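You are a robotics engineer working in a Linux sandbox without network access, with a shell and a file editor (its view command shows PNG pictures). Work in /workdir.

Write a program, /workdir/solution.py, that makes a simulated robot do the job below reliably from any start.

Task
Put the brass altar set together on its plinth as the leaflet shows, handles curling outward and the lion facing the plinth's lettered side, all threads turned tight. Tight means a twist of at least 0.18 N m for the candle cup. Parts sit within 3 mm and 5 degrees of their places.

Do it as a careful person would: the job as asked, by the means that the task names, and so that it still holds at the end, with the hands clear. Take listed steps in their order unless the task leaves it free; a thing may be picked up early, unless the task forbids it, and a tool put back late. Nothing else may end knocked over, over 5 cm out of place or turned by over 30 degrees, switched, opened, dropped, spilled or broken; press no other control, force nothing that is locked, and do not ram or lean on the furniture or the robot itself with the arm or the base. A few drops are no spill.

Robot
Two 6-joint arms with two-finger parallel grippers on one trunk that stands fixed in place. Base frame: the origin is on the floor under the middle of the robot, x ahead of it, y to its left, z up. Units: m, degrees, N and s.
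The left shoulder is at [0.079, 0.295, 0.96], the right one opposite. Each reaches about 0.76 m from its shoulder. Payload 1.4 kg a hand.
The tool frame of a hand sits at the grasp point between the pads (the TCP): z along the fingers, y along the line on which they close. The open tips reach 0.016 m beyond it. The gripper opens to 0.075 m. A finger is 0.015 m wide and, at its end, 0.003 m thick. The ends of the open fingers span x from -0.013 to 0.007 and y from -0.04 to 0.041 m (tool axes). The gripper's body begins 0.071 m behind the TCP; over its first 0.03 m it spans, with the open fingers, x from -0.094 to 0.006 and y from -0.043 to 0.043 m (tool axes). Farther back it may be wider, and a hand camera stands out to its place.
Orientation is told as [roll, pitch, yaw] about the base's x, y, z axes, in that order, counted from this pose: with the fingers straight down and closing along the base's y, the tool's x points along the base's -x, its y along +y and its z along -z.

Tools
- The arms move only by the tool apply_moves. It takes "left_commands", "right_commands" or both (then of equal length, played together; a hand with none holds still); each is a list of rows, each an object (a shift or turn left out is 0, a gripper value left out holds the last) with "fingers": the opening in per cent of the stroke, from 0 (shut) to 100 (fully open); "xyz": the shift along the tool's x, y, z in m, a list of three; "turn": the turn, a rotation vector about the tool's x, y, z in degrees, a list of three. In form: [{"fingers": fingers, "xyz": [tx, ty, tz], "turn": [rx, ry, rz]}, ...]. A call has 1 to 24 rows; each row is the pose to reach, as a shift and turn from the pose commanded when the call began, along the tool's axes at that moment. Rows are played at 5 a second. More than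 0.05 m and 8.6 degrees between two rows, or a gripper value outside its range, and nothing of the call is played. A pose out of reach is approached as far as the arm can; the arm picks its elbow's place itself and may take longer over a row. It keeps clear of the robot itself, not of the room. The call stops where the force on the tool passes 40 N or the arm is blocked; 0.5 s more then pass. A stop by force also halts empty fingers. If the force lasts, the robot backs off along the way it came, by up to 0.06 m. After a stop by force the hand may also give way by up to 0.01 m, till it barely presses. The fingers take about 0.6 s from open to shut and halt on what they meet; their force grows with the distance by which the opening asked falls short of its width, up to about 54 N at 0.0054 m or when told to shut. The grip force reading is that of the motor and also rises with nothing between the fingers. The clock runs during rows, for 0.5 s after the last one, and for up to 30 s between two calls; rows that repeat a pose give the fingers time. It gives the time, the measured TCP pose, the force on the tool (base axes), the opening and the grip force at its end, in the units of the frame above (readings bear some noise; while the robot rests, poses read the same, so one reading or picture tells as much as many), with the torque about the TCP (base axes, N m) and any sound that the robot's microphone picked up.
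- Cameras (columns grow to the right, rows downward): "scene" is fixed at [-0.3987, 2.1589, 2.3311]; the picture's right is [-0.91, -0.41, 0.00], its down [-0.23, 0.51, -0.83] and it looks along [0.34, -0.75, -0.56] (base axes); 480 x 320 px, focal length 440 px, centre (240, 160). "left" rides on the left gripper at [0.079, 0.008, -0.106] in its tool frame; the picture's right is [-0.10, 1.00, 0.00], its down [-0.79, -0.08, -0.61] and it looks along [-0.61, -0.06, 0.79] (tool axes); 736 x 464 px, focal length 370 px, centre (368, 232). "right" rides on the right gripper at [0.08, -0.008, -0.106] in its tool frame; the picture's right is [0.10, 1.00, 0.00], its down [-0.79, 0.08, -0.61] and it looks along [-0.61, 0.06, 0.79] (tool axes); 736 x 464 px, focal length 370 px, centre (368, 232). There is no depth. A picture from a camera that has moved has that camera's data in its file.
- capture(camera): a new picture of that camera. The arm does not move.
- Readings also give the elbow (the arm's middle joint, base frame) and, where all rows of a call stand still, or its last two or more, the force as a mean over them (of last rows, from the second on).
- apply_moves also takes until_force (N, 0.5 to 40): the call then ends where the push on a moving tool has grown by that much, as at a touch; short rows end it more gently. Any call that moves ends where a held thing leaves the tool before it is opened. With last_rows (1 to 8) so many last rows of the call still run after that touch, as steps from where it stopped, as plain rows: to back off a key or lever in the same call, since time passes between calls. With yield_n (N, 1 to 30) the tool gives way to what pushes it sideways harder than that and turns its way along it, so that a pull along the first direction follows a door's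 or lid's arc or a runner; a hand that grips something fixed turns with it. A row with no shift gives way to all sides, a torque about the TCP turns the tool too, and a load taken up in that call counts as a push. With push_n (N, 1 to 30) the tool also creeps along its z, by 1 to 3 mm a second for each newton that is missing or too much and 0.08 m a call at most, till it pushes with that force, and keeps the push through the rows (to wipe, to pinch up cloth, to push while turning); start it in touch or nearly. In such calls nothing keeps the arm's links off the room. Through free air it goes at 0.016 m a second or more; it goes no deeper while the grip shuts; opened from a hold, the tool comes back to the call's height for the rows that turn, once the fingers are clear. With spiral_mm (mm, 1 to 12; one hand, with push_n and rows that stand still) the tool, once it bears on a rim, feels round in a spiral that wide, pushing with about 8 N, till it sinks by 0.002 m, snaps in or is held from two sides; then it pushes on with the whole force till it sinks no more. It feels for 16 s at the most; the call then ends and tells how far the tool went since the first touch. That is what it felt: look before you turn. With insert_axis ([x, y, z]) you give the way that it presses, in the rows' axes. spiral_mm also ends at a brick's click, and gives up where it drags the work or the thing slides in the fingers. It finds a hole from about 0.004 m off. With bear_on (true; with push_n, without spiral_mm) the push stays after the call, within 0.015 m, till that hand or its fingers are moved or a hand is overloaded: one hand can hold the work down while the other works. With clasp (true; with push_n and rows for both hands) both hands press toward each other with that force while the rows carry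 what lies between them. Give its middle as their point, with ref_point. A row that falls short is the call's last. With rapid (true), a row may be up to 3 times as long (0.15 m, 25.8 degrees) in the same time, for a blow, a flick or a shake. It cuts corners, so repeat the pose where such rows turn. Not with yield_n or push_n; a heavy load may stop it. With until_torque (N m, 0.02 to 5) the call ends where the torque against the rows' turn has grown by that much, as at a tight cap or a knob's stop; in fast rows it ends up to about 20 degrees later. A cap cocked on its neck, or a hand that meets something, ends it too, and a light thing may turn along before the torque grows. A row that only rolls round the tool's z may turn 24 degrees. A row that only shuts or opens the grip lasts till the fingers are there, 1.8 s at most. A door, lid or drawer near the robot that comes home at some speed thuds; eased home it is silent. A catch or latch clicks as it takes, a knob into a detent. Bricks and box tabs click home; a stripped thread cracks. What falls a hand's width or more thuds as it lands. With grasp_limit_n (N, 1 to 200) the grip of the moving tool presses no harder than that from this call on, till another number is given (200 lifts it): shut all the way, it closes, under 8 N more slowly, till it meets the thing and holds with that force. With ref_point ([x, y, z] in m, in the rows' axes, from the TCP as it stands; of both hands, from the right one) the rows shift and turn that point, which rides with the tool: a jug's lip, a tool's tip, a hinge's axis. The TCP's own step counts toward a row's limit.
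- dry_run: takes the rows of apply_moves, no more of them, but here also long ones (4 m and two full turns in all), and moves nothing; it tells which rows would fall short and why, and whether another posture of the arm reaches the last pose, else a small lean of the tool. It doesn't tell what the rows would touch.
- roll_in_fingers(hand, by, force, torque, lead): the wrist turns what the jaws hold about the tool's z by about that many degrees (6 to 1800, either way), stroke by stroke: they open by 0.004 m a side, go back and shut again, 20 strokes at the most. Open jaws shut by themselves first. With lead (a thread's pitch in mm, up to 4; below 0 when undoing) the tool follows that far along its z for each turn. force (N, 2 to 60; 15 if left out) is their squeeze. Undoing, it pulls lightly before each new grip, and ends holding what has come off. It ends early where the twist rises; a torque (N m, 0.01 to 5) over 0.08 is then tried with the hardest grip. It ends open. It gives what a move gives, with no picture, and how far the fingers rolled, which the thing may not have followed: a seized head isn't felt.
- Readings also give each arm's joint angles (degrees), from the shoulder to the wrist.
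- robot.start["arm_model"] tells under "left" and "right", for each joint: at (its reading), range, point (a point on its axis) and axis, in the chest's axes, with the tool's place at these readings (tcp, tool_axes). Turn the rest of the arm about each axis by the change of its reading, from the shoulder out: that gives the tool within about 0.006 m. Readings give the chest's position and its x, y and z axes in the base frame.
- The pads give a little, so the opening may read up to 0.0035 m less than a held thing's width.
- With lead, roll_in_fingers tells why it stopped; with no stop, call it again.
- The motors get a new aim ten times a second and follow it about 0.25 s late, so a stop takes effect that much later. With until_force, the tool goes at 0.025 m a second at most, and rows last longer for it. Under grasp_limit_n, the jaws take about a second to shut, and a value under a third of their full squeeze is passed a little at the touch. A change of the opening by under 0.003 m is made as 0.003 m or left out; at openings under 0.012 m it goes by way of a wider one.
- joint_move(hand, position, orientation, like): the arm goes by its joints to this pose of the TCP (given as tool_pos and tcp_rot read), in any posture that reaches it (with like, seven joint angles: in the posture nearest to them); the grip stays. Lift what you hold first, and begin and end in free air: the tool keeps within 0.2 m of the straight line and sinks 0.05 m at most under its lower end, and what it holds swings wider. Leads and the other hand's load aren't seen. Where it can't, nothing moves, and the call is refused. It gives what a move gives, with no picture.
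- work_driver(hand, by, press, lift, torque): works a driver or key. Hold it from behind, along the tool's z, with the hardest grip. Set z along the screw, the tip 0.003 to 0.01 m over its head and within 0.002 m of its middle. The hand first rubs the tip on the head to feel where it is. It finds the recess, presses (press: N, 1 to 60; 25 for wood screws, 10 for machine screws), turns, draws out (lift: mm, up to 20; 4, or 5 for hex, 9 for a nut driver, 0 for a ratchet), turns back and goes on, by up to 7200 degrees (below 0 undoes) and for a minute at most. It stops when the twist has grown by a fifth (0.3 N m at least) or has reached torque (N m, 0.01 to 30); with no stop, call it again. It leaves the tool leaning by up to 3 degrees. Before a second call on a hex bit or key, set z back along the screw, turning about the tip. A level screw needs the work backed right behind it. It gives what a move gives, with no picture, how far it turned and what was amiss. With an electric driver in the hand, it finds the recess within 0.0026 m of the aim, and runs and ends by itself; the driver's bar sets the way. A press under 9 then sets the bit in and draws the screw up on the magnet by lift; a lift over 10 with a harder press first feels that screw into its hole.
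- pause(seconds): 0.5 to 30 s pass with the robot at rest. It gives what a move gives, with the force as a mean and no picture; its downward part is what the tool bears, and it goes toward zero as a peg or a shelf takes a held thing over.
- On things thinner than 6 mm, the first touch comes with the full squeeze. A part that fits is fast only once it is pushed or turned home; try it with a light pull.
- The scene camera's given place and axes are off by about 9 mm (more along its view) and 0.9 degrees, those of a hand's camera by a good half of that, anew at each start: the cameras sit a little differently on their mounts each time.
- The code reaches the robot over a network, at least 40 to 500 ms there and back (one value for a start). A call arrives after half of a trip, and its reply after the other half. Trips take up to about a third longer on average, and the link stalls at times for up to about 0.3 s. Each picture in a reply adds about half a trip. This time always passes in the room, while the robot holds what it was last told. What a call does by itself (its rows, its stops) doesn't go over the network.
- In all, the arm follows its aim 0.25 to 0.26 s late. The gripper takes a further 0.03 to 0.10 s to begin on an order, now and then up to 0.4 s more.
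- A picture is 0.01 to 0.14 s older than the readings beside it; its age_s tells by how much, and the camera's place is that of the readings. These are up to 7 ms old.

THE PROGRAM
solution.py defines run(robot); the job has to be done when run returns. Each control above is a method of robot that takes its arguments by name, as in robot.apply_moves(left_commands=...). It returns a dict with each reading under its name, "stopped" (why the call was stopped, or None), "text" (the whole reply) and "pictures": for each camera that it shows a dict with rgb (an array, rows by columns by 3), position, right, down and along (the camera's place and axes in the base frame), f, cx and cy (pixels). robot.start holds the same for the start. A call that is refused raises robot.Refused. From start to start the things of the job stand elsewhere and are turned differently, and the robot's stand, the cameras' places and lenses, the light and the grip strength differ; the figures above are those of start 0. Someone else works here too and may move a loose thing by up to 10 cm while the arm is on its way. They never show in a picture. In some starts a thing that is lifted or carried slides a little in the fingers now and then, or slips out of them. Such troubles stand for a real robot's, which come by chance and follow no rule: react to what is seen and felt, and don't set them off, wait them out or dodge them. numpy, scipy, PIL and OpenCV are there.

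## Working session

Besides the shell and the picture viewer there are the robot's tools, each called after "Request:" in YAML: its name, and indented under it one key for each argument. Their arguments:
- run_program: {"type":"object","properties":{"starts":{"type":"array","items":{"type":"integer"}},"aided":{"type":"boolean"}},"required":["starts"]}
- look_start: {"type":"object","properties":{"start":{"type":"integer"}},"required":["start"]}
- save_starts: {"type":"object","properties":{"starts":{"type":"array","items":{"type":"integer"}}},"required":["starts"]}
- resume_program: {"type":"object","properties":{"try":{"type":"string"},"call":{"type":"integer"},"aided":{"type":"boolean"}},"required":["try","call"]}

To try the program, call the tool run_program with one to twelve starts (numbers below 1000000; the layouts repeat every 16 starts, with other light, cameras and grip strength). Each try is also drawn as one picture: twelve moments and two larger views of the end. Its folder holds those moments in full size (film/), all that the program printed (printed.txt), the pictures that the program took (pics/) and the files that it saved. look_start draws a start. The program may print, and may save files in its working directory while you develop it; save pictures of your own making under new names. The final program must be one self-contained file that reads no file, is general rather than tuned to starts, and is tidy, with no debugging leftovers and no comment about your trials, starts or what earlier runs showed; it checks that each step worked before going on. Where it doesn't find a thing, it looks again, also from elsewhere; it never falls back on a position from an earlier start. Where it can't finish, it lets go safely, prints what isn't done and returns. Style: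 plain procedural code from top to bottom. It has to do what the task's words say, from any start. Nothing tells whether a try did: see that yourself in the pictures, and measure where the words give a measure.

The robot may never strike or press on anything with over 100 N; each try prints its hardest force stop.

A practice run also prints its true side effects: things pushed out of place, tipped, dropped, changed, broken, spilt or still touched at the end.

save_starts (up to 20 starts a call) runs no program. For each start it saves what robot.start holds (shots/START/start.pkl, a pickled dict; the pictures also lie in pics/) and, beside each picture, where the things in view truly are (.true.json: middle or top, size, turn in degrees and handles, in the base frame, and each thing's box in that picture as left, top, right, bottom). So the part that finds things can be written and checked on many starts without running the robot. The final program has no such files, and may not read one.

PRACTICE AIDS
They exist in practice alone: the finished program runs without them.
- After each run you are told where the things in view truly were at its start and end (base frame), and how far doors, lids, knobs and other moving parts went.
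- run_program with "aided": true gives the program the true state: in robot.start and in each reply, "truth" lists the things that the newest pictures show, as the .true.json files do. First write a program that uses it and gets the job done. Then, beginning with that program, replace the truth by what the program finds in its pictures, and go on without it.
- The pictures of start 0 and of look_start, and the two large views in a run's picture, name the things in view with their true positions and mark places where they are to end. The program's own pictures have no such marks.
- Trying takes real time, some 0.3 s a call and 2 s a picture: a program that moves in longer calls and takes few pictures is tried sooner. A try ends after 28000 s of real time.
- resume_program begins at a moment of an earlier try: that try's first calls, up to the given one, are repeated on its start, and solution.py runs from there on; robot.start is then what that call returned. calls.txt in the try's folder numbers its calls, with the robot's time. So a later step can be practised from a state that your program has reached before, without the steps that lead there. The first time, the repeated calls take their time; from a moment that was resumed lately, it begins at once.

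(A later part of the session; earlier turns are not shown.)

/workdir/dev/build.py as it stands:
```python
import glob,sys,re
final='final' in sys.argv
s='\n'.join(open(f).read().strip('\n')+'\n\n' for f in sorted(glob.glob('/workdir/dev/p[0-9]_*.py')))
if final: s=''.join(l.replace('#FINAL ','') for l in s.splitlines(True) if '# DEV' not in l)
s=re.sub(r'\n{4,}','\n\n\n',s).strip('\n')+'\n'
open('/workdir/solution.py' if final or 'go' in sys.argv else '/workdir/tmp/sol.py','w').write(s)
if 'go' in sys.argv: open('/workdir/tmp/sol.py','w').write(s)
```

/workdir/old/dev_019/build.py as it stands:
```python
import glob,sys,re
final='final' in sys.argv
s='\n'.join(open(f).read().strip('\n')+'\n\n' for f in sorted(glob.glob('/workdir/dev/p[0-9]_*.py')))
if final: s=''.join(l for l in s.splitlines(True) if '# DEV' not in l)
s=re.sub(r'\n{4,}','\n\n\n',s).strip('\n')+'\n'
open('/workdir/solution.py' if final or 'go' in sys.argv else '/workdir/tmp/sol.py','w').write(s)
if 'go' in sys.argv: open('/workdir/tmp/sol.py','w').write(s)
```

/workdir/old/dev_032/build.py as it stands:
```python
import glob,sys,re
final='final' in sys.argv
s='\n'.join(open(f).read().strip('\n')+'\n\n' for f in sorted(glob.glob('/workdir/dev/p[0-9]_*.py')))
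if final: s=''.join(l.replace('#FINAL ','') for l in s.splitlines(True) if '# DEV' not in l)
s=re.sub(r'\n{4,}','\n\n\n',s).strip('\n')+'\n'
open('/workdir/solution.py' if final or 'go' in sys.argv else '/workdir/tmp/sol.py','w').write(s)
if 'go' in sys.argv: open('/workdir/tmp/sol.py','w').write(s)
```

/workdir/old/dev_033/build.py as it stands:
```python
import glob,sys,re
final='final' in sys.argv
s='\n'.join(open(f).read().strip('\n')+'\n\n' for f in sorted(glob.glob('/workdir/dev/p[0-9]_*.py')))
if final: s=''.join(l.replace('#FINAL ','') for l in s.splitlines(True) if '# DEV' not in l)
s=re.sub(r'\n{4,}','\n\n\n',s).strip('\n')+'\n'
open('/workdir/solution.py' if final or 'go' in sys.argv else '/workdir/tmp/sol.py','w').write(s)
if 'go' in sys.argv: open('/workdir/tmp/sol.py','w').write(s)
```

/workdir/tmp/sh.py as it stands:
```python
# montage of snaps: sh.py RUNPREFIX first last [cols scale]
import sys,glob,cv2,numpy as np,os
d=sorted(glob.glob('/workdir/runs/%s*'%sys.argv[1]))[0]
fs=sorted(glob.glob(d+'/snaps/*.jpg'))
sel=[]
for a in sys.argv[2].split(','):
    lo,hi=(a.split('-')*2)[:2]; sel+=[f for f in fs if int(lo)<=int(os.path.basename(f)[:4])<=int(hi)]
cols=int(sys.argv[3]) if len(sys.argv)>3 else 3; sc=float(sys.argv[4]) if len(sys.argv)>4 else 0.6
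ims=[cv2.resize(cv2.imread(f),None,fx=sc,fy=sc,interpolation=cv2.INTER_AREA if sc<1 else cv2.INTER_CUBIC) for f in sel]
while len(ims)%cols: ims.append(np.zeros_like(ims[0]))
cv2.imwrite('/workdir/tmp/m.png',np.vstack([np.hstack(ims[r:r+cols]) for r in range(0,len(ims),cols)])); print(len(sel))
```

```bash
cd /workdir; cat dev/p7_plan.py
```

```text
# ---------------------------------------------------------------- grasps and plans

BACK_OFF = 0.055
REGRASP_COST, HANDOVER_COST = 1.0, 1.6
CUP_WIDTH = 0.0295
DRAW = 0.036


def about_axis(step=15, span=360):
    return turn("z", np.arange(0, span, step))


# For each kind of part, in mm: the point between the pads, frames whose y the fingers may close along, the width there
# (None for a bent stem), the places (x, z) on the pads that may take it, and a cost for grips that hold less well.
SIDEWAYS = turn("z", np.array([90, 270]))
GRIPS = {
    "censer": [((0, 0, 88), about_axis(), 57, [(0, 7)], 0)],
    "ash cup": [((0, 0, 40), np.eye(4), 58, [(0, 12), (3.5, 14)], 0),
                ((0, 0, 18), np.eye(4), 45, [(0, 7)], 0.1)],
    "handle": [((0.1, 0, 23), SIDEWAYS, None, [(0, 12), (4, 14)], 0.05),
               ((-2, 0, 36), SIDEWAYS, None, [(0, 12)], 0.1),
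               ((-5, 0, 44), SIDEWAYS, None, [(0, 12)], 0.1),
               ((-6.3, 0, 52), SIDEWAYS, None, [(0, 12), (4, 14)], 0.05),
               ((-6, 0, 56), about_axis(180), 14, [(0, 8)], 0),
               ((-1, 0, 32), about_axis(180), 14, [(0, 8)], 0.05),
               ((8, 0, 78), about_axis(180), 15, [(0, 9)], 0.2)],
    "lid": [((0, -2, 53), SIDEWAYS, 20, [(0, 5)], 0),
            ((0, 0, 9.5), about_axis(), 58, [(2.5, 11.5)], 0.1)],
    "candlestick": [((0, 0, 83), about_axis(span=90), 15.6, [(0, 7)], 0),
                    ((0, 0, 102), about_axis(span=90), 24, [(0, 7)], 0.45),
                    ((0, 0, 57), about_axis(span=90), 25, [(0, 7)], 0.25)],
    "drip pan": [((0, 0, 10), np.eye(4), 23.8, [(0, 11), (3, 13)], 0),
                 ((0, 0, 6.5), np.eye(4), 72, [(0, 9)], 1.0)],
    "candle cup": [((0, 0, 25), np.eye(4), 29.5, [(0, 7), (2, 11)], 0),
                   ((0, 0, 18.5), turn("x", 90), 37, [(0, 8), (0, 18)], 0.6)],
}


def opening_for(width):
    return min(STROKE, width + (0.016 if width > 0.012 else 0.008))


def snug(kind, centre, tools):
    """Tool poses on a bent stem, turned and shifted as the closing fingers align it, and their widths in mm."""
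    T = centre @ turn("y", np.arange(-22, 23, 2))[:, None] @ tools
    x, y, z = np.moveaxis(apply(inverse(T), MODELS[kind]["p"]) / MM, -1, 0)
    back, front, inner = (np.interp(z, *np.array(FINGER)[:, [0, k]].T) for k in (1, 2, 3))
    plus, minus = (np.where((x > back) & (x < front) & (z < 16), k * y - inner, 0).max(-1) for k in (1, -1))
    best = (plus + minus).argmin(0), np.arange(len(tools))
    T, widths = T[best] @ shift(y=(plus - minus)[best] / 2 * MM), np.round((plus + minus)[best])
    return T[widths < 10.5], widths[widths < 10.5]


def grasps_of(kind):
    """Tool poses in a part's frame at which the hand clears it, with their widths and costs."""
    model, grasps = MODELS[kind], []
    if "grasps" in model:
        return model["grasps"]
    pitches = turn("y", np.arange(0, 181, 5 if kind in ("ash cup", "drip pan", "candle cup") else 10))
    for point, frames, nominal, spots, cost in GRIPS[kind]:
        for x, z in spots:
            centre = shift(*np.array(point) * MM)
            T = combine(frames, pitches, about_axis(180), shift(-x * MM, 0, -z * MM))
            T, widths = (centre @ T, np.full(len(T), nominal)) if nominal else snug(kind, centre, T)
            for width in np.unique(widths):
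                some, wide = T[widths == width], opening_for(width * MM)
                for opening, back, least in [(width * MM, 0, -1.6)] + [(wide, back, 0.8) for back in (0, 0.012, 0.03)]:
                    points, radii, extra = hand_spheres(opening)
                    room = model_distance(model, apply(some @ shift(z=-back), points).reshape(-1, 3))
                    some = some[(room.reshape(-1, len(radii)) - radii - 0.5 * extra * (least > 0)).min(1) > least * MM]
                extra = 0.04 * max(0, z - 10) + (0 if nominal else 0.08 * max(0, width - 7))
                grasps += [(grasp, width * MM, cost + extra) for grasp in some]
    model["grasps"] = [np.array(column) for column in zip(*grasps)]
    return model["grasps"]


def grasps_on(name):
    """The grasps of a part's kind, at an infinite cost where something that sits on it is in the way."""
    tools, widths, costs = grasps_of(PARTS[name])
    points, radii, extra = hand_spheres(opening_for(widths.max()))
    riders = set(with_riders(name)) - {name}
    room = room_from_things(apply(world(name) @ tools, points), radii + extra, riders, furniture=False)
    return tools, widths, np.where(room.min(1) > 0, costs, np.inf)


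def stance_costs(hand, tools, widths, name, lift):
    """What it costs a hand to come to each of the tool poses from behind, and to leave it upward."""
    costs = np.full(len(tools), np.inf)
    index = np.nonzero(solve_joints(hand, tools)[1] > 3)[0]
    T = tools[index]
    q, margin = solve_joints(hand, np.stack([T, T @ shift(z=-0.02), T @ shift(z=-BACK_OFF), shift(z=lift) @ T], 1))
    for width in np.unique(widths[index]):
        chosen = np.nonzero((widths[index] == width) & (margin.min(1) > 3))[0]
        for k in np.array_split(chosen, len(chosen) // 300 + 1) if len(chosen) else []:
            room = clearance(hand, q[k].reshape(-1, 6), opening_for(width), None, [name], False).reshape(-1, 4).min(1)
            cost = 1.5 * np.exp((3 - margin[k].min(1)) / 5) + 1.5 * np.exp(-np.maximum(room, -0.002) / 0.0015)
            costs[index[k]] = np.where(room > -0.0005, cost, np.inf)
    return costs


def station_costs(name, poses, grasps, lift):
    """The cost of holding a part at each pose, for each of its like turns, each hand and each grasp."""
    tools, widths, costs = grasps
    like = symmetries(PARTS[name])
    result = np.full((len(poses), len(like), 2, len(tools)), np.inf)
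    T = like[:, None] @ tools
    lowest = apply(poses[0] @ T, [(0.085, 0, -0.118), (-0.044, 0, -0.15)])[..., 2].min(-1)
    usable = np.nonzero(lowest > table_height() + 0.018)
    T = (poses[:, None] @ T[usable]).reshape(-1, 4, 4)
    for side, hand in enumerate(SIDES):
        cost = stance_costs(hand, T, np.tile(widths[usable[1]], len(poses)), name, lift)
        result[:, usable[0], side, usable[1]] = cost.reshape(len(poses), -1) + costs[usable[1]]
    return result.reshape(len(poses), len(like), -1)


def free_spots(name, count=9):
    """Roomy places on the table, within easy reach, to put a part down on."""
    model = MODELS[PARTS[name]]
    radius = np.linalg.norm((model["hull"] - model["centre"])[:, :None if lean(world(name)) > 30 else 2], axis=1).max()
    spots = np.c_[CELLS[::4, ::4].reshape(-1, 2), np.full(CELLS[::4, ::4, 0].size, table_height())]
    spots = spots[(inside_table(spots) > radius + 0.025) & (np.abs(spots[:, 1]) < 0.52)]
    skins = np.vstack([apply(world(body), FRAMES[body]["model"]["skin"][::2]) for body in obstacles(name)])
    room = cKDTree(skins[:, :2]).query(spots[:, :2])[0] - radius
    reach = np.array([np.linalg.norm(spots[:, :2] - shoulder(hand)[:2, 3], axis=1) for hand in SIDES])
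    worth = np.minimum(room, 0.05) - 0.35 * np.abs(reach.min(0) - 0.4) - 0.08 * reach.max(0)
    chosen = []
    for k in np.argsort(-worth):
        if len(chosen) < count and room[k] > 0.012 and all(np.linalg.norm(spots[k] - spot) > 0.08 for spot in chosen):
            chosen.append(spots[k])
    return chosen


def nearest_rest(name):
    like, up = symmetries(PARTS[name])[:, :3, :3], world(name)[2, :3]
    return max(MODELS[PARTS[name]]["rests"], key=lambda rest: (like @ rest[2, :3] @ up).max())


def with_regrasps(ends, table):
    """Least costs between each grip and the ends by way of putting the part down and taking it anew, and where."""
    costs = ends
    for _ in range(3):
        through = table + REGRASP_COST + (table + costs).min(1, keepdims=True)
        costs = np.minimum(ends, through.min(0))
    return through.min(0), through.argmin(0)


def meeting(name, grips):
    """A pose in the air at which the left and the right hand can both hold a part by these (grasp, width)."""
    a, b = grips[0][0][:3, 2], grips[1][0][:3, 2]
    y = unit(b - a)
    x = unit(np.cross(y, grips[0][0][:3, :2] @ [1, 0.37]))
    middle = pose(np.array([x, y, np.cross(x, y)]).T, (grips[0][0] + grips[1][0])[:3, 3] / 2)
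    places = shift(*np.meshgrid([0.34, 0.42, 0.5], [-0.15, 0, 0.12], table_height() + np.array([0.14, 0.21, 0.28])))
    places, slants = places.reshape(-1, 4, 4), np.arange(-50, 51, 25)
    poses = combine(places[inside_table(places[:, :3, 3]) > 0.03], turn("z", slants), turn("x", slants),
                    turn("y", np.arange(0, 360, 20)), inverse(middle))
    costs = 2 * (apply(poses, middle[None, :3, 3])[:, 0, 2] - table_height())
    for hand, (grasp, _) in zip(SIDES, grips):
        margin = solve_joints(hand, poses @ grasp)[1]
        poses, costs = poses[margin > 6], (costs + 0.3 * ramp(margin, 30, 6))[margin > 6]
    poses, costs = poses[np.argsort(costs)[:150]], np.sort(costs)[:150]
    for hand, (grasp, width) in zip(SIDES, grips):
        k = np.isfinite(costs)
        costs[k] += stance_costs(hand, poses[k] @ grasp, np.full(k.sum(), width), name, 0.01)
    for k in np.argsort(costs)[:6]:
        arms = [arm_spheres(hand, solve_joints(hand, poses[k] @ grasp)[0][None], opening_for(width))
                for hand, (grasp, width) in zip(SIDES, grips)]
        room = room_from_things(apply(poses[k], coarse_skin(PARTS[name])), 0.0, obstacles(name)).min()
        if costs[k] < 2 and room > 0.025 and room_between_arms(*arms[0], *arms[1]).min() > 0:
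            return poses[k]
    return None


def best_handover(name, grasps, before, after, bound):
    """The cheapest way to pass a part between the hands: giver's grip, taker's grip and grasp, and the part's pose."""
    tools, widths, _ = grasps
    count, like = len(tools), symmetries(PARTS[name])[::1 + FOLDS[PARTS[name]] // 12]
    total = before[:, None] + after + HANDOVER_COST
    total[:count, :count] = total[count:, count:] = np.inf
    givers, takers = np.nonzero(total < bound)
    tried = 0
    for k in np.argsort(total[givers, takers])[:6000]:
        giver, taker = givers[k] % count, takers[k] % count
        turned = like @ tools[taker]
        turned = turned[turned[:, :3, 2] @ tools[giver][:3, 2] < 0.3]
        if not len(turned):
            continue
        (mine, r, e), (theirs, s, f) = (hand_spheres(opening_for(widths[n])) for n in (giver, taker))
        apart = np.linalg.norm(apply(turned, theirs)[:, :, None] - apply(tools[giver], mine), axis=3)
        room = (apart - (r + e) - (s + f)[:, None]).min((1, 2))
        if room.max() > 0.004:
            grips = [(tools[giver], widths[giver]), (turned[room.argmax()], widths[taker])]
            T, tried = meeting(name, grips if givers[k] < count else grips[::-1]), tried + 1
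            if T is not None:
                return givers[k], takers[k], grips[1][0], T
            if tried > 60:
                break
    return None


def goal_of(name):
    return world(PLACES[name][0]) @ PLACES[name][1]


def taking_costs(name):
    """The cost of each grip on a part as it lies; grips that have failed cost more."""
    costs = station_costs(name, world(name)[None], grasps_on(name), 0.025)[0]
    tools = grasps_of(PARTS[name])[0]
    for failed, hand, grasp in STATE["failures"]:
        near = (np.abs(tools - grasp)[:, :3, 3].max(1) < 0.012) & (np.abs(tools - grasp)[:, :3, :3].max((1, 2)) < 0.4)
        costs = costs + 0.6 * (failed == name) * np.concatenate([near & (side == hand) for side in SIDES])
    return costs


def plan(name, start=None):
    """The first move of the cheapest way to bring a part to its place: who takes it how, and where to.

    With start, the costs of taking it, the first move only sets it down at a better spot."""
    kind, holder, like, aside = PARTS[name], FRAMES[name]["parent"], symmetries(PARTS[name]), start is not None
    grasps = grasps_on(name)
    if holder in SIDES:
        extra = (inverse(FRAMES[name]["rel"]), ARMS[holder]["width"], 0.0)
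        grasps = [np.concatenate([column, [value]]) for column, value in zip(grasps, extra)]
        start = np.full((1, 2 * len(grasps[0])), np.inf)
        start[0, len(grasps[0]) * (1 + (holder == "right")) - 1] = 0
    elif not aside:
        start = taking_costs(name)
    count = len(grasps[0])
    narrow = (grasps[0], grasps[1] - 0.003 * (grasps[1] < 0.012), grasps[2])
    goal = station_costs(name, goal_of(name)[None], narrow, PLACES[name][2] + 0.015)[0]
    goal = goal + np.tile(0.3 * np.abs(lean(grasps[0]) - 145) / 45, 2)
    ends, handover, through = goal.min(0), None, np.full(2 * count, np.inf)
    if aside or (start.min(0) + ends).min() > REGRASP_COST + 0.4:
        rests = [rest for rest in MODELS[kind]["rests"]
                 if lean(rest) < 1 and kind != "handle" or rest is nearest_rest(name) and with_riders(name) == [name]]
        poses = [combine(shift(*np.transpose(free_spots(name))), headings(kind, rest, 20)) for rest in rests]
        stations = np.concatenate([station_costs(name, some, grasps, 0.025) for some in poses])
        poses, table = np.concatenate(poses), stations.min(1)
        through, spot = with_regrasps(ends, table)
        before, after = np.minimum(start.min(0), with_regrasps(start.min(0), table)[0]), np.minimum(ends, through)
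        handover = best_handover(name, grasps, before, after, (start.min(0) + (through if aside else after)).min())
        if handover:
            ends = np.where(np.arange(2 * count) == handover[0], HANDOVER_COST + after[handover[1]], np.inf)
            through, spot = with_regrasps(ends, table)
    ends = ends + (np.inf if aside else 0)
    total = start.min(0) + np.minimum(ends, through)
    n = total.argmin()
    turned = like[start[:, n].argmin()]
    move = dict(cost=total[n], grip=grip_of(grasps, n, turned))
    if through[n] < ends[n]:
        return dict(move, to="table", pose=poses[spot[n]] @ like[stations[spot[n], :, n].argmin()] @ inverse(turned))
    if handover:
        taker = dict(grip_of(grasps, handover[1], turned), grasp=turned @ handover[2])
        return dict(move, to="other hand", pose=handover[3] @ inverse(turned), taker=taker)
    return dict(move, to="place", pose=goal_of(name) @ like[goal[:, n].argmin()] @ inverse(turned))


def grip_of(grasps, n, turned):
    side, k = divmod(n, len(grasps[0]))
    return dict(hand=list(SIDES)[side], grasp=turned @ grasps[0][k], width=grasps[1][k], listed=grasps[0][k])


def plan_ahead(name, earlier):
    """A move that fetches a part which the earlier parts, once in place, would put out of reach; or None.

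    Its cost is infinite where the part can be taken neither now nor then."""
    now, frames = taking_costs(name), snapshot()
    for part in earlier:
        put(part, goal_of(part), PLACES[part][0])
    later = taking_costs(name).min()
    FRAMES.update({"former " + part: frames[part] for part in earlier})
    move = plan(name, now) if later > now.min() + 0.7 else None
    for part in earlier:
        del FRAMES["former " + part]
    roll_back(frames)
    if not np.isfinite(min(now.min(), later)):
        return dict(cost=np.inf)
    return move if move and np.isfinite(move["cost"]) else None


def pressing_poses(hand, name, azimuth):
    """Poses at which shut fingers, pointing toward an azimuth, rest on the far side of a part; and their costs."""
    model, W, (points, radii, _) = MODELS[PARTS[name]], world(name), hand_spheres(0)
    tilt, roll, past = (x.ravel() for x in np.meshgrid(np.arange(25, 76, 5), np.arange(-105, 106, 15), [12, 18, 24]))
    tools = shift(*apply(W, model["centre"])) @ turn("z", azimuth) @ shift(x=past * MM) @ leaning(0, tilt, roll)
    tools = tools @ shift(z=-0.016)
    near = solve_joints(hand, shift(z=0.02) @ tools)[1] > 3
    tools, costs = tools[near], (0.02 * tilt - 0.04 * past)[near]
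    for _ in range(45):
        gaps = model_distance(model, apply(inverse(W) @ tools, points).reshape(-1, 3)).reshape(-1, len(radii)) - radii
        tools[gaps.min(1) < 0, 2, 3] += MM
    touching = (gaps.min(1) < 1.5 * MM) & (points[gaps.argmin(1), 2] > -0.02)
    return tools[touching], costs[touching]


def drawing_stroke(name):
    """A hand, its pose with shut fingers on top of a low part, and the shift that draws it to a handier place."""
    model, W, best = MODELS[PARTS[name]], world(name), (np.inf, None, None, None)
    centre, rolls = apply(W, model["centre"]), FOLDS[PARTS[name]] > 4 and abs(W[2, 2]) < 0.5
    for hand in SIDES if centre[2] < table_height() + 0.022 else ():
        for azimuth in heading(centre - shoulder(hand)[:3, 3]) + np.arange(-90, 91, 15):
            tools, costs = pressing_poses(hand, name, azimuth)
            pull = apply(turn("z", azimuth), [-DRAW, 0, 0])
            stations = np.array([shift(z=0.02), shift(z=-0.005), shift(*pull - 0.005 * UP)])
            q, margin = solve_joints(hand, stations @ tools[:, None])
            good = margin.min(1) > 2
            good[good] = clearance(hand, q[good].reshape(-1, 6), 0, None, [name], False).reshape(-1, 3).min(1) > 0
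            there = shift(*pull) @ W
            skin = apply(there, model["skin"])
            free = room_from_things(skin, 0.0, obstacles(name), False).min() > 0.003 and inside_table(skin).min() > 0.02
            if free and good.any():
                k = np.nonzero(good)[0][costs[good].argmin()]
                cost = costs[k] + min(station_costs(name, there[None], grasps_of(PARTS[name]), 0.025).min(), 2) \
                    + 30 * min(np.linalg.norm((there - shoulder(side))[:2, 3]) for side in SIDES) \
                    + 2 * rolls * abs(np.sin(2 * np.radians(azimuth - heading(W[:, 2]))))
                best = min(best, (cost, hand, tools[k], pull), key=lambda stroke: stroke[0])
    return best[1:]


def seated(name):
    return name in FRAMES and FRAMES[name]["parent"] == PLACES[name][0]


def pair_off():
    """Of two like loose parts, the one farther along the plinth's x goes to the place on that side."""
    for first in [name for name in PARTS if name.endswith("1")]:
        second = first[:-1] + "2"
        if all(name in FRAMES and FRAMES[name]["parent"] == "table" for name in (first, second)):
            if (inverse(world("plinth")) @ (world(first) - world(second)))[0, 3] < 0:
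                FRAMES[first], FRAMES[second] = FRAMES[second], FRAMES[first]


def best_stroke(name):
    """The best clockwise stroke round a cup: the hand, its first pose from the cup's foot, the stroke's angle, and
    the angle at which the hand comes and goes."""
    best, foot = (-np.inf, None, None, None, None), shift(*goal_of(name)[:3, 3])
    for hand in SIDES:
        azimuths = heading((foot - shoulder(hand))[:3, 3]) + np.arange(128, -129, -4)
        for tilt in range(0, 81, 10):
            tools = shift(z=0.0275) @ leaning(azimuths, tilt) @ shift(z=-0.007)
            q, margin = solve_joints(hand, foot @ tools)
            free = (margin > 7) & (clearance(hand, q, opening_for(CUP_WIDTH), None, [name], False) > 0.002)
            costs = stance_costs(hand, foot @ tools, np.full(len(tools), CUP_WIDTH), name, 0.0)
            failed = sum((part, side) == (name, hand) and abs(lean(grasp) - lean(tools[0])) < 1
                         for part, side, grasp in STATE["failures"])
            for first, last in np.nonzero(np.diff(np.r_[0, free, 0]))[0].reshape(-1, 2):
                entry = np.argmin(costs[first:last] + 0.001 * np.arange(last - first))
                worth = min(4 * (last - first), 190) - 0.5 * tilt - 30 * costs[first + entry] - 25 * failed
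                if last - first > 4:
                    best = max(best, (worth, hand, tools[first], 4 * (last - first - 1), 4 * entry), key=lambda s: s[0])
    return best[1:]


def watching_pose(hand, target, tools):
    """Where a hand's camera sees a target point well, across the other hand's view and clear of its tool poses."""
    worker, lens = other(hand), FRAMES[hand + " camera"]["rel"][:3, 3]
    there, sizes = arm_spheres(worker, solve_joints(worker, tools)[0], STROKE, carried(worker))
    turns = leaning(*np.meshgrid(np.arange(0, 360, 15), np.arange(0, 91, 15), np.arange(-90, 91, 30)))
    poses = combine(shift(*target), turns, pose(p=-lens - np.outer([0.21, 0.25, 0.3, 0.36], [-0.36, 0, 0.93])))
    q, margin = solve_joints(hand, poses)
    poses, q = poses[margin > 10], q[margin > 10]
    rays = apply(poses, lens[None])[:, 0] - target
    costs = 1.2 * (unit(rays) @ unit(apply(tools[0], FRAMES[worker + " camera"]["rel"][:3, 3]) - target)) ** 2
    costs += 4 * np.linalg.norm(rays, axis=1) + 1.5 * np.maximum(0.45 - unit(rays)[:, 2], 0)
    sight = target + unit(rays)[:, None] * np.arange(0.04, 0.2, 0.01)[:, None]
    room = np.minimum(room_from_things(sight, 0.0, obstacles(*PLINTH), False),
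                      room_between(sight, 0.0, there[0], sizes))
    costs, tried = costs + 1.2 * ramp(room.min(1), 0.02, -0.005), 0
    for k in np.argsort(costs)[:400]:
        points, radii = arm_spheres(hand, q[k][None], ARMS[hand]["opening"])
        if room_between_arms(points, radii, there, sizes).min() > 0.02 \
                and clearance(hand, q[k][None], ARMS[hand]["opening"], mind_other=False)[0] > 0.02:
            trace("  watch", costs[k], np.linalg.norm(rays[k]), unit(rays[k]), room[k].min())  # DEV
            tried += 1
            if find_path(hand, poses[k]) is not None:
                return poses[k]
            if tried > 5:
                break
    return None
```

```bash
cd /workdir; cat dev/p9_run.py; cat dev/devtools.py; tail -40 runs/039_start33/trace.txt | cut -c1-200; sed -n 1010,1035p runs/039_start33/calls.txt | cut -c1-200
```

```text
# ---------------------------------------------------------------- recovering


def forget(name):
    trace("forget", name)  # DEV
    for part in with_riders(name):
        del FRAMES[part]


def put_away(hand):
    """Set whatever a hand holds down on a free spot, feeling for the table."""
    name = held(hand)
    if holds(hand):
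        model, turns = FRAMES[name]["model"], turn("z", np.arange(0, 360, 15)) @ pose(world(name)[:3, :3])
        low = apply(turns[0], model["hull"])[:, 2].min() - apply(turns[0], model["centre"])[2]
        poses = combine(shift(*np.transpose(free_spots(name, 20))), shift(z=-low), turns, shift(*-model["centre"]))
        widths = np.full(len(poses), ARMS[hand]["width"])
        costs = stance_costs(hand, tool_for(name, shift(z=0.01) @ poses), widths, name, 0.04)
        costs += np.linalg.norm((poses - world(name))[:, :3, 3], axis=1) + np.arange(len(poses)) / len(poses)
        if not np.isfinite(costs.min()):
            raise Setback("there is no spot for the %s" % name)
        park(other(hand))
        travel(hand, tool_for(name, shift(z=0.04) @ poses[costs.argmin()]))
        lower(hand, name, poses[costs.argmin()], 0.028, 0.02)
    put(name, world(name), "table")
    STATE["doubted"].add(name)
    let_go(hand)


def refind_plinth(views):
    """Make sure of the plinth's place, and search for it if it has been moved."""
    riders = with_riders("plinth")
    if sum(lock_on(dict(view), riders) for view in views) > 1 and "plinth" not in STATE["doubted"]:
        return
    sightings = sight_plinth(views)
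    if sightings:
        seen = np.median([T for _, T in sightings], 0)
        put("plinth", shift(*seen[:2, 3], table_height()) @ turn("z", heading(seen[:, 0])), "table")
        fit([dict(view) for view, _ in sightings], riders, {"plinth": ON_TABLE}, (6.0, 4.0, 2.5, 1.6), 0.4)


def confirm(views, name, T):
    """Whether a part is to be seen at or near a pose; if so it is taken to be there."""
    frame = FRAMES.get(name)
    add_frame(name, "table", inverse(world("table")) @ T, PARTS[name])
    share, count, _ = best_fit(views, name, [T], 4 * ANYHOW)
    trace("  confirm", name, share, count)  # DEV
    if share > 0.7 and count > 40:
        put(name, world(name), "table")
        return True
    FRAMES.pop(name)
    FRAMES.update({name: frame} if frame else {})
    return False


def review(views):
    """Check every part against a round of views, and search them for those that are not where they were."""
    refind_plinth(views)
    trusted = [name for name in known() if name not in STATE["doubted"]]
    views = [view for view in views if lock_on(view, trusted + PLINTH)]
    if not views:
        return False
    free = {"plinth": LYING, **{name: looseness(name) for name in known()}}
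    found = fit(views, known() + PLINTH, free, (2.5, 1.6, 1.0), 0.3)
    trace("review", len(views), " ".join("%s %.2f/%d" % (n, f[0], f[1]) for n, f in found.items()))  # DEV
    STATE["doubted"].update(name for name in known() if amiss(found, name))
    for name in PARTS:
        if name in FRAMES and name in STATE["doubted"]:
            if confirm(views, name, world(name)):
                STATE["doubted"].discard(name)
            else:
                forget(name)
        if not seated(name) and PLACES[name][0] in FRAMES:
            if name not in FRAMES and confirm(views, name, goal_of(name)) and height_over_place(name) < -0.004:
                forget(name)
            if name in FRAMES and sits_well(name):
                count_as_seated(name)
    identify(views)
    for name in known():
        if FRAMES[name]["parent"] == "table":
            lay_down(name)
    STATE["doubted"].clear()
    return not missing()


def survey():
    """Look over the whole table, from other places each time, until every part is accounted for."""
    STATE["surveys"] += 1
    nudge_all(SIDES, -np.array([FRAMES[hand]["drift"] for hand in SIDES]))
    for hand in SIDES:
        if held(hand):
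            put_away(hand)
        move_fingers(hand, STROKE)
    attempt = STATE["surveys"] - 1
    if not review(look_round("left", attempt) + look_round("right", attempt)):
        raise Setback("the %s cannot be found" % (" and the ".join(missing()) or "plinth"))


# ---------------------------------------------------------------- the job


def carry_out(name, move):
    """Take a part and carry it as far as one planned move goes."""
    hand = move["grip"]["hand"]
    trace("MOVE", name, hand, move["to"], move["cost"], 1e3 * move["grip"]["width"], 180 - lean(world(name) @ move["grip"]["grasp"]), 180 - lean(move["pose"] @ move["grip"]["grasp"]))  # DEV
    if held(hand) != name:
        take(name, move["grip"])
    if move["to"] == "table":
        set_down(hand, name, move["pose"])
    elif move["to"] == "other hand":
        park(other(hand))
        travel(hand, tool_for(name, move["pose"]))
        check_held([hand], name)
        take(name, move["taker"])
    else:
        seat(hand, name, move["pose"])


def make_way(name):
    """Draw a part that no grip can take to a handier place, or else clear a neighbour away. Tells whether it did."""
    hand, T, pull = drawing_stroke(name)
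    if hand:
        trace("DRAW", name, hand, 180 - lean(T), pull * 1e3, apply(world(name), MODELS[PARTS[name]]["centre"]) * 1e3)  # DEV
        draw_nearer(name, hand, T, pull)
        return True
    for part in sorted(known(), key=lambda part: gap(world(part), world(name))[0])[1:]:
        if FRAMES[part]["parent"] == "table" and gap(world(part), world(name))[0] < 0.13:
            move = plan(part, taking_costs(part))
            if np.isfinite(move["cost"]):
                carry_out(part, move)
                return True
    return False


def unfinished():
    return [name for name in PARTS if not seated(name) or PARTS[name] == "candle cup" and name not in STATE["tight"]]


def next_step():
    """Do the next thing that the leaflet asks for, or first fetch a part that it would put out of reach."""
    left, holding = unfinished(), [held(hand) for hand in SIDES if held(hand)]
    checkpoint(left[0], globals())  # DEV
    if holding not in ([], left[:1]) or any(held(hand) and not holds(hand) for hand in SIDES):
        return survey()
    if seated(left[0]):
        return screw_tight(left[0])
    for k, name in enumerate(left):
        if k and not holding and not seated(name) and apply(inverse(world("plinth")), world(name)[:3, 3])[1] > -0.06:
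            move = plan_ahead(name, left[:k])
            if move and np.isfinite(move["cost"]):
                return carry_out(name, move)
            if move and make_way(name):
                return None
    move = plan(left[0])
    if np.isfinite(move["cost"]):
        carry_out(left[0], move)
    elif holding or not make_way(left[0]):
        raise Lost(left[0], "cannot be brought to its place from where it seems to be")


def get_bearings(robot):
    """Calibrate from a round of views, taken anew from elsewhere where that fails. Tells whether it worked."""
    for attempt in range(4):
        FRAMES.clear()
        set_up_arms(robot)
        try:
            for hand in SIDES:
                move_fingers(hand, STROKE)
            calibrate(look_round("left", attempt) + look_round("right", attempt))
            pair_off()
            return True
        except Exception as trouble:
            trace("SETBACK", traceback.format_exc())  # DEV
            print("Setback:", trouble)
    return False


def assemble():
    """Work through the leaflet, looking the table over anew whenever something is in doubt, and at the end."""
    setbacks, unsure = [], False
    for _ in range(90):
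        try:
            if unsure or missing() or STATE["doubted"] or not unfinished():
                survey()
                unsure = False
                if not unfinished():
                    return
            else:
                next_step()
        except Exception as trouble:
            trace("SETBACK", trouble if isinstance(trouble, Setback) else traceback.format_exc())  # DEV
            print("Setback:", trouble)
            setbacks.append(unfinished()[:1])
            if isinstance(trouble, Lost):
                STATE["doubted"].add(trouble.name)
            unsure = unsure or not isinstance(trouble, Setback) or setbacks.count(setbacks[-1]) % 3 == 0
            if len(setbacks) > 20 or setbacks.count(setbacks[-1]) > 12:
                return


def withdraw():
    """Set down what the hands still hold, and draw both arms back."""
    for action, hand in [(put_away, hand) for hand in SIDES if held(hand)] + [(park, hand) for hand in SIDES]:
        try:
            action(hand)
        except Exception as trouble:
            print("Setback:", trouble)


def run(robot):
    build_models()
    STATE.update(failures=[], tight=set(), doubted=set(), surveys=0, random=np.random.default_rng(0))
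    robot = Spy(robot)  # DEV
    if resumed(robot, globals()): experiment(globals()) or assemble()  # DEV
    else:  # DEV
     if get_bearings(robot):  # DEV
        assemble()  # DEV
    #FINAL if get_bearings(robot):
    #FINAL     assemble()
    withdraw()
    print("Not done: " + ", ".join(unfinished()) if unfinished() else "The altar set is put together.")
"""dev-only helpers"""
import pickle, time, os, sys
import numpy as np, cv2
cv2.setNumThreads(1)
np.set_printoptions(precision=2,suppress=True,linewidth=200)
LOG=dict(f=None,t0=time.time(),n=0,t=0,echo=False)
def trace(*a):
    a=[('%.2f'%x if isinstance(x,(float,np.floating)) else x) for x in a]
    if LOG['echo']: return print('[%.1f]'%(time.time()-LOG['t0']),*a)
    if LOG['f'] is None: LOG['f']=open('trace.txt','w')
    print('[%d %.0f %.0f]'%(LOG['n'],LOG['t'],time.time()-LOG['t0']),*a,file=LOG['f'],flush=True)
class Spy:
    def __init__(s,robot): s.r=robot; s.start=robot.start; s.Refused=robot.Refused
    def __getattr__(s,k):
        def f(**kw):
            LOG['n']+=1; r=getattr(s.r,k)(**kw); LOG['t']=r.get('time',LOG['t']); LOG['last']=r
            if k!='capture' and 'left_ft_force' in r:
                if 'c' not in LOG: LOG['c']=open('calls.log','w')
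                h='right' if 'right_commands' in kw or kw.get('hand')=='right' else 'left'
                print(LOG['n'],h,len(kw.get(h+'_commands',[])),*[r[h+x] for x in('_ft_force','_ft_torque','_joint angles','_opening')],(r['stopped'] or '')[:60],file=LOG['c'],flush=True)
            return r
        return f
def snap(views,focus,G):
    """overlay pictures, upright"""
    if LOG['echo']: return
    os.makedirs('snaps',exist_ok=True); c0=time.process_time()
    for k,v in enumerate(G['each'](views)):
        im=v['rgb'][:,:,::-1].copy()
        for n in G['known']()+G['PLINTH']:
            l=G['outline'](v,n,4)
            if l:
                for u,o in zip(l['u'],l['outer']): cv2.circle(im,tuple(np.int32(u*16)),12,(255,255,0) if o else (255,0,255),-1,cv2.LINE_AA,4)
        im=im[::-1,::-1].copy(); cv2.putText(im,'%d %s'%(LOG['n'],focus),(5,455),0,0.7,(0,0,255),2)
        cv2.imwrite('snaps/%04d%s.jpg'%(LOG['n'],'abcdefghijklmnop'[k]),im)
def checkpoint(tag,G):
    if LOG['echo']: return
    os.makedirs('ck',exist_ok=True)
    F={n:{k:x for k,x in f.items() if k!='model'} for n,f in G['FRAMES'].items()}
    S={k:x for k,x in G['STATE'].items() if k not in('robot','reply')}
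    pickle.dump((F,G['ARMS'],S,LOG['n']),open('ck/%04d.pkl'%LOG['n'],'wb')); trace('CK',tag)
def load_ck(path,G):
    F,A,S,n,*rest=pickle.load(open(path,'rb')); G['FRAMES'].clear()
    for k,f in F.items(): G['FRAMES'][k]=dict(f,model=G['MODELS'].get(f['kind']))
    G['ARMS'].update(A); G['STATE'].update(dict(balks=0,random=np.random.default_rng(0)),**S); LOG['n']=n; return rest
def resumed(robot,G):
    if not robot.start['time']>0.5: return False
    load_ck(open('/workdir/tmp/resume.txt').read().strip(),G); G['STATE']['robot']=robot; G['take_readings'](robot.start); [a.pop('aimed',None) for a in G['ARMS'].values()]; return True
def dump(views,focus,wide,G):
    if LOG['echo']: return
    os.makedirs('obs',exist_ok=True)
    F={n:{k:x for k,x in f.items() if k!='model'} for n,f in G['FRAMES'].items()}
    S={k:x for k,x in G['STATE'].items() if k not in('robot','reply')}
    pickle.dump((F,G['ARMS'],S,LOG['n'],[(cv2.imencode('.png',v['rgb'])[1],v['hand'],v['readings']) for v in views],focus,wide),open('obs/%04d.pkl'%LOG['n'],'wb'))
def experiment(G):
    if not os.path.exists('/workdir/tmp/exp_on'): return False
    exec(open('/workdir/tmp/exp.py').read(),G); return True
[1085 2178 909] closed 28.70 29.50 58.10
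[1087 2189 950]   stroke 2 0.06 [-1.7, -2.7, -0.3] [ 0.66 -1.41  3.3 ]
[1091 2199 963] closed 29.10 29.50 58.20
[1093 2213 1023]   stroke 3 0.00 [-1.5, -1.9, -1.3] [ 0.83 -0.36  1.65]
[1097 2223 1042] closed 29.10 29.50 57.80
[1098 2226 1056] stopped stopped in row 6 (left hand): the torque grew by the amount asked; the
[1099 2227 1063]   twist 0.10 0.04
[1100 2228 1069]   twist 0.17 0.04
[1101 2229 1075]   twist 0.23 0.04
[1102 2230 1080]   twist 0.26 0.04
[1103 2231 1086]   twist 0.39 0.04
[1104 2233 1092]   twist 0.38 0.04
[1104 2233 1092]   stroke 4 0.00 [1.1, -0.9, 0.9] [-1.92 -8.72  0.46]
[1110 2239 1106]   see [1.28] censer 0.57/11 ash cup 0.78/15 handle 2 0.76/128 lid 0.72/172 candlestick 2 0.80/37 drip pan 2 0.71/104 candle cup 2 0.75/88 [ 0.01  0.12 -0.01  0.   -0.11 -0.03] [-0.06 
[1110 2239 1106] SCREWED candle cup 2 True 0.28
[1137 2282 1176]   lock left 0.77 [-0.17 -0.99  0.7  -0.34  0.42 -0.29]
[1137 2282 1177]   lock left 0.77 [-0.33 -0.73  1.2  -0.53  0.35 -0.08]
[1137 2282 1178]   lock left 0.81 [ 0.39 -0.08 -0.01  0.14  0.45  0.7 ]
[1137 2282 1179]   lock left 0.79 [-0.03 -0.55  0.1   0.11  0.29  0.46]
[1137 2282 1179]   lock left 0.80 [-0.09  0.36 -0.55  0.13  0.    0.14]
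[1137 2282 1180]   lock left 0.80 [-0.01  0.39 -0.26 -0.    0.12  0.42]
[1137 2282 1180]   lock right 0.00 [0. 0. 0. 0. 0. 0.]
[1137 2282 1180]   lock right 0.00 [0. 0. 0. 0. 0. 0.]
[1137 2282 1180]   lock right 0.79 [-0.2   0.01  0.05 -0.07 -0.17 -0.1 ]
[1137 2282 1181]   lock right 0.70 [-0.44  0.01  0.29 -0.65  0.12 -0.19]
[1137 2282 1181]   lock right 0.79 [-0.32 -0.1   0.32 -0.2   0.32 -0.42]
[1137 2282 1182]   lock right 0.77 [-0.45  0.33  0.08 -0.28 -0.01 -0.64]
[1137 2282 1182]   lock left 0.77 [-0.17 -0.99  0.7  -0.34  0.42 -0.29]
[1137 2282 1183]   lock left 0.77 [-0.33 -0.73  1.2  -0.53  0.35 -0.08]
[1137 2282 1184]   lock left 0.81 [ 0.39 -0.08 -0.01  0.14  0.45  0.7 ]
[1137 2282 1184]   lock left 0.79 [-0.03 -0.55  0.1   0.11  0.29  0.46]
[1137 2282 1184]   lock left 0.80 [-0.09  0.36 -0.55  0.13  0.    0.14]
[1137 2282 1185]   lock left 0.80 [-0.01  0.39 -0.26 -0.    0.12  0.42]
[1137 2282 1185]   lock right 0.00 [0. 0. 0. 0. 0. 0.]
[1137 2282 1185]   lock right 0.00 [0. 0. 0. 0. 0. 0.]
[1137 2282 1185]   lock right 0.79 [-0.2   0.01  0.05 -0.07 -0.17 -0.1 ]
[1137 2282 1186]   lock right 0.70 [-0.44  0.01  0.29 -0.65  0.12 -0.19]
[1137 2282 1186]   lock right 0.79 [-0.32 -0.1   0.32 -0.2   0.32 -0.42]
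[1137 2282 1187]   lock right 0.77 [-0.45  0.33  0.08 -0.28 -0.01 -0.64]
[1137 2282 1191] review 10 censer 0.78/718 ash cup 0.83/38 handle 1 0.88/229 handle 2 0.87/249 lid 0.83/309 candlestick 1 0.90/511 candlestick 2 0.89/382 drip pan 1 0.91/271 drip pan 2 0.96/197 candle
1010 2003.3 s apply_moves
1011 2004.6 s apply_moves
1012 2006.0 s apply_moves
1013 2011.8 s apply_moves
1014 2017.6 s apply_moves
1015 2018.9 s apply_moves
1016 2020.6 s apply_moves
1017 2026.6 s apply_moves
1018 2027.9 s apply_moves
1019 2029.6 s apply_moves
1020 2030.9 s apply_moves
1021 2032.3 s apply_moves
1022 2033.6 s apply_moves
1023 2035.1 s apply_moves
1024 2036.4 s apply_moves
1025 2037.8 s apply_moves
1026 2039.8 s apply_moves
1027 2041.1 s apply_moves
1028 2042.2 s apply_moves
1029 2046.1 s apply_moves
1030 2046.6 s capture
1031 2048.8 s apply_moves
1032 2049.3 s capture
1033 2052.0 s apply_moves
1034 2052.5 s capture
1035 2054.9 s apply_moves
```

```bash
cd /workdir; python3 dev/build.py go; sed -n '/^10[01][0-9] /p;/^102[0-9] /p' runs/039_start33/calls.log | cut -c1-220; grep -n "" runs/039_start33/trace.txt | sed -n '/\[9[89][0-9] /p;/\[10[0-3][0-9] /p' | cut -c1-200 | tail -30
```

```text
1000 left 24 [-4.0, -0.1, -1.2] [0.04, 0.03, -0.05] [1.4, 55.7, 0.0, 35.7, 81.0, 116.8, 63.8] 0.0458 
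1002 left 1 [-2.9, 0.2, -0.4] [-0.01, -0.02, -0.01] [1.4, 55.9, 0.0, 35.4, 81.1, 116.8, 64.2] 0.0458 
1003 left 1 [-0.3, 0.1, 1.1] [0.03, 0.11, 0.02] [1.6, 55.6, 0.0, 36.1, 80.4, 117.0, 64.1] 0.0291 
1004 left 24 [2.2, 0.9, 4.8] [-0.1, 0.06, 0.06] [-3.4, 37.2, 0.0, 71.2, 45.4, 89.5, -1.1] 0.0291 
1005 left 24 [0.4, 0.0, 0.9] [-0.08, 0.05, 0.04] [-8.4, 54.8, 0.0, 37.8, 79.3, 60.7, -67.3] 0.0291 
1006 left 1 [2.3, 0.3, 0.1] [-0.05, 0.02, -0.02] [-8.4, 54.5, 0.0, 38.5, 78.6, 60.7, -67.4] 0.045 
1007 left 4 [0.8, -0.7, -0.3] [-0.04, 0.0, -0.01] [-8.1, 49.0, 0.0, 49.4, 68.9, 63.9, -56.8] 0.045 
1008 left 24 [0.3, 0.1, 1.3] [0.05, 0.03, -0.02] [1.4, 55.5, 0.0, 35.0, 81.3, 117.0, 63.6] 0.045 
1009 left 1 [0.1, -0.4, 1.2] [0.04, 0.03, -0.05] [1.4, 56.2, 0.0, 34.6, 81.4, 116.9, 64.4] 0.045 
1010 left 1 [-3.0, 0.5, -0.4] [0.01, 0.0, 0.03] [1.3, 55.7, 0.0, 36.0, 80.4, 116.9, 64.4] 0.045 
1011 left 1 [3.3, -1.1, 7.2] [-0.05, 0.27, 0.08] [1.4, 55.3, 0.0, 36.4, 79.9, 116.9, 64.3] 0.0291 
1012 left 24 [-3.3, -0.6, 3.6] [-0.03, 0.04, 0.05] [-3.6, 37.7, 0.0, 70.5, 45.6, 89.4, -0.8] 0.0289 
1013 left 24 [2.2, 0.0, 3.5] [-0.11, 0.16, 0.04] [-8.5, 54.1, 0.0, 39.5, 77.9, 60.3, -66.5] 0.0289 
1014 left 1 [1.8, 0.5, 0.2] [0.0, 0.02, 0.01] [-8.4, 54.5, 0.0, 38.6, 78.5, 60.6, -67.2] 0.046 
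1015 left 4 [0.3, 0.1, -0.7] [-0.06, 0.0, 0.0] [-8.3, 48.9, 0.0, 49.9, 68.2, 63.8, -56.7] 0.046 
1016 left 24 [0.1, 0.6, 1.2] [0.03, 0.03, -0.01] [1.3, 55.8, 0.0, 34.9, 81.2, 116.8, 64.0] 0.046 
1017 left 1 [-3.9, -0.1, -0.3] [-0.02, -0.05, -0.01] [1.4, 55.6, 0.0, 36.0, 80.4, 116.8, 64.1] 0.046 
1018 left 1 [-1.7, 0.3, 0.3] [0.08, 0.07, -0.01] [1.4, 55.6, 0.0, 36.0, 80.4, 116.8, 64.1] 0.0285 
1019 left 24 [-3.8, -0.9, 1.3] [-0.11, -0.01, 0.04] [-3.5, 37.8, 0.0, 70.0, 46.0, 89.2, -0.9] 0.0285 
1020 left 24 [1.9, 0.0, -0.5] [-0.17, 0.0, 0.03] [-8.5, 55.1, 0.0, 37.1, 79.7, 60.3, -67.2] 0.0283 
1021 left 1 [1.2, 0.6, 1.5] [-0.03, 0.04, 0.01] [-8.5, 55.0, 0.0, 37.4, 79.3, 60.6, -67.4] 0.0454 
1022 left 4 [-1.5, 0.9, -1.2] [0.0, 0.0, -0.03] [-8.1, 48.9, 0.0, 49.8, 68.4, 63.7, -56.7] 0.0454 
1023 left 24 [3.5, -1.1, 11.6] [0.04, 0.15, 0.06] [1.3, 56.1, 0.0, 33.6, 81.4, 117.6, 63.9] 0.0454 
1024 left 1 [-1.2, -1.7, 17.9] [0.19, 0.15, 0.06] [1.6, 55.2, 0.0, 34.1, 79.2, 120.0, 63.8] 0.0452 
1025 left 3 [0.6, -2.1, 24.4] [0.28, 0.32, 0.09] [1.5, 54.7, 0.0, 35.8, 78.7, 119.7, 63.5] 0.0452 
1026 left 2 [0.7, -1.6, 27.5] [0.33, 0.26, 0.05] [1.5, 54.7, 0.0, 36.7, 78.5, 118.4, 63.7] 0.0452 
1027 left 1 [-3.4, 0.4, 27.1] [0.16, -0.16, 0.04] [1.3, 54.5, 0.0, 37.1, 81.1, 119.5, 63.2] 0.0 
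1028 left 1 [1.1, -0.6, 25.9] [0.31, 0.28, 0.08] [1.4, 54.4, 0.0, 37.3, 77.1, 118.2, 63.9] 0.0452 
1029 left 3 [2.4, 2.1, 19.6] [0.23, 0.19, -0.05] [1.9, 55.8, 0.0, 32.4, 81.2, 118.4, 64.3] 0.0452 
76:[985 1915 413]   see [1.45 1.45] censer 0.61/20 ash cup 0.83/15 handle 1 0.88/21 handle 2 0.85/110 lid 0.71/159 candlestick 2 0.69/45 drip pan 2 0.96/109 candle cup 2 0.81/66 plinth 0.95/60 [-0.18 
77:[987 1919 418]   see [1.48] censer 0.61/21 ash cup 0.71/11 handle 2 0.90/124 lid 0.70/134 candlestick 2 0.76/46 drip pan 2 0.98/123 candle cup 2 0.83/86 plinth 0.96/66 [ 0.04  0.2   0.13 -0.17 -0.2
78:[991 1926 423] grasp error [-0.35 -0.24 -0.63 -0.22 -0.13 -0.24]
79:[993 1928 427]   see [1.54] handle 2 0.94/63 candlestick 2 0.82/64 drip pan 2 0.90/133 candle cup 2 0.89/98 plinth 0.95/60 [-0.07  0.36  0.34  0.04 -0.    0.09] [-0.68  0.63  1.15 -0.13 -0.15  0.  
80:[995 1933 432] closed 28.90 29.50 57.80
81:[997 1945 468]   stroke 0 0.05 [-1.2, -0.1, -0.6] [-0.01 -2.37  0.05]
82:[1001 1954 479]   see [1.57] handle 2 0.95/60 candlestick 2 0.84/53 drip pan 2 0.90/131 candle cup 2 0.91/93 plinth 0.95/54 [-0.    0.41  0.44  0.15 -0.01  0.09] [-0.57  0.54  0.97 -0.11 -0.11  0. 
83:[1003 1958 482] closed 29.10 29.50 58.40
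84:[1005 1970 515]   stroke 1 0.04 [0.4, 0.0, 0.9] [-0.76 -2.71 -0.38]
85:[1011 1983 530] closed 29.10 29.50 58.00
86:[1013 1994 563]   stroke 2 0.04 [2.2, 0.0, 3.5] [-0.52 -3.12 -1.23]
87:[1018 2006 577] closed 28.50 29.50 58.30
88:[1020 2018 617]   stroke 3 0.03 [1.9, 0.0, -0.5] [-0.27 -2.89  0.97]
89:[1027 2032 649] closed 0.00 29.50 44.90
90:[1030 2036 661] SHORT , approached as far as the arm can: row 2 (row 2: joint 4 at its end (1 is at the shoulder); short by 0.016 m and 0.0 degrees)
91:[1030 2036 661] SETBACK the left arm was stopped: it fell short of its aim
92:[1030 2036 661] CK candle cup 2
93:[1030 2036 661] SCREW left 136 60.00 20
94:[1032 2040 672] stopped stopped in row 5 (left hand): the force on the tool passed its limit a
95:[1032 2040 672] SETBACK the left arm was stopped on its way: stopped in row 5 (left hand): the force on the tool passed its limit at 40 N (the readings are from after the stop); the commanded pose 
```

Request:
resume_program:
  try: "039_start33"
  call: 1017

```text
start 33: the program crashed; ended at 2054 s after 8 calls; force stops 0; side effects: none; picture: runs/040_start33/film.png
truly, at the start (base frame, m): wooden plinth middle [0.555, 0.2, 0.757], turned -90.0 degrees; brass censer middle [0.632, 0.504, 0.788], turned 140.0 degrees; copper ash cup middle [0.362, 0.433, 0.763], turned 94.0 degrees; lion lid middle [0.454, 0.47, 0.771], turned 132.0 degrees; curled handle middle [0.46, 0.215, 0.747], turned 50.0 degrees; brass candlestick middle [0.702, -0.014, 0.806], turned -130.0 degrees; drip pan middle [0.447, -0.091, 0.748], turned -89.0 degrees; curled handle middle [0.352, 0.346, 0.747], turned -129.0 degrees; brass candlestick middle [0.703, -0.19, 0.806], turned 5.0 degrees; drip pan middle [0.423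, 0.013, 0.748], turned 24.0 degrees; candle cup middle [0.459, 0.12, 0.755], turned 176.0 degrees; candle cup middle [0.447, 0.351, 0.755], turned 156.0 degrees
truly, at the end (base frame, m): wooden plinth middle [0.555, 0.2, 0.757], turned -90.0 degrees; brass censer middle [0.556, 0.201, 0.815], turned -90.0 degrees; lion lid middle [0.557, 0.201, 0.899], turned -90.0 degrees; curled handle middle [0.556, 0.146, 0.86], turned -90.0 degrees; brass candlestick middle [0.556, 0.33, 0.832], turned -90.0 degrees; drip pan middle [0.555, 0.069, 0.879], turned -100.0 degrees; curled handle middle [0.556, 0.255, 0.86], turned 92.0 degrees; brass candlestick middle [0.555, 0.07, 0.832], turned -2.0 degrees; drip pan middle [0.556, 0.33, 0.879], turned 134.0 degrees; candle cup middle [0.555, 0.07, 0.905], turned -141.0 degrees; candle cup middle [0.556, 0.33, 0.907], turned 137.0 degrees; leaflet middle [0.846, 0.277, 0.873], turned -93.0 degrees
Traceback (most recent call last):
  File "solution.py", line 2364, in run
    if resumed(robot, globals()): experiment(globals()) or assemble()  # DEV
                                  ~~~~~~~~~~^^^^^^^^^^^
  File "/workdir/dev/devtools.py", line 56, in experiment
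    exec(open('/workdir/tmp/exp.py').read(),G); return True
    ~~~~^^^^^^^^^^^^^^^^^^^^^^^^^^^^^^^^^^^^^^
  File "<string>", line 9, in <module>
  File "solution.py", line 978, in glide
    raise Setback("the %s arm was stopped: %s" % (hand, stopped))
<run_path>.Setback: the left arm was stopped: it fell short of its aim
```

```bash
cd /workdir; cat runs/040_start33/trace.txt; ls runs/040_start33/snaps; python3 tmp/sh.py 040_start33 1000-1100 2 1
```

```text
[1030 0 900] start [3.86 3.75 8.18] 31.22 [2.1, -1.2, 11.0] [0.04, 0.17, 0.05] 0.05
[1032 2034 937] paused [11.95  8.42 18.07] 34.16 [1.0, -0.5, 16.4] [0.17, 0.2, 0.07] 0.05
[1033 2034 941]   watch 1.90 0.25 [-0.99 -0.15  0.  ] 0.02
[1037 2051 1030] seen [12.57  9.75 18.4 ] 34.18 [-0.4, -2.1, 14.2] [0.15, 0.17, 0.01] 0.05
[1038 2054 1041] SHORT , approached as far as the arm can: row 3 (row 3: joint 4 at its end (1 is at the shoulder); short by 0.017 m and 0.0 degrees)
1031a.jpg
1033a.jpg
1037a.jpg
1037b.jpg
4
```

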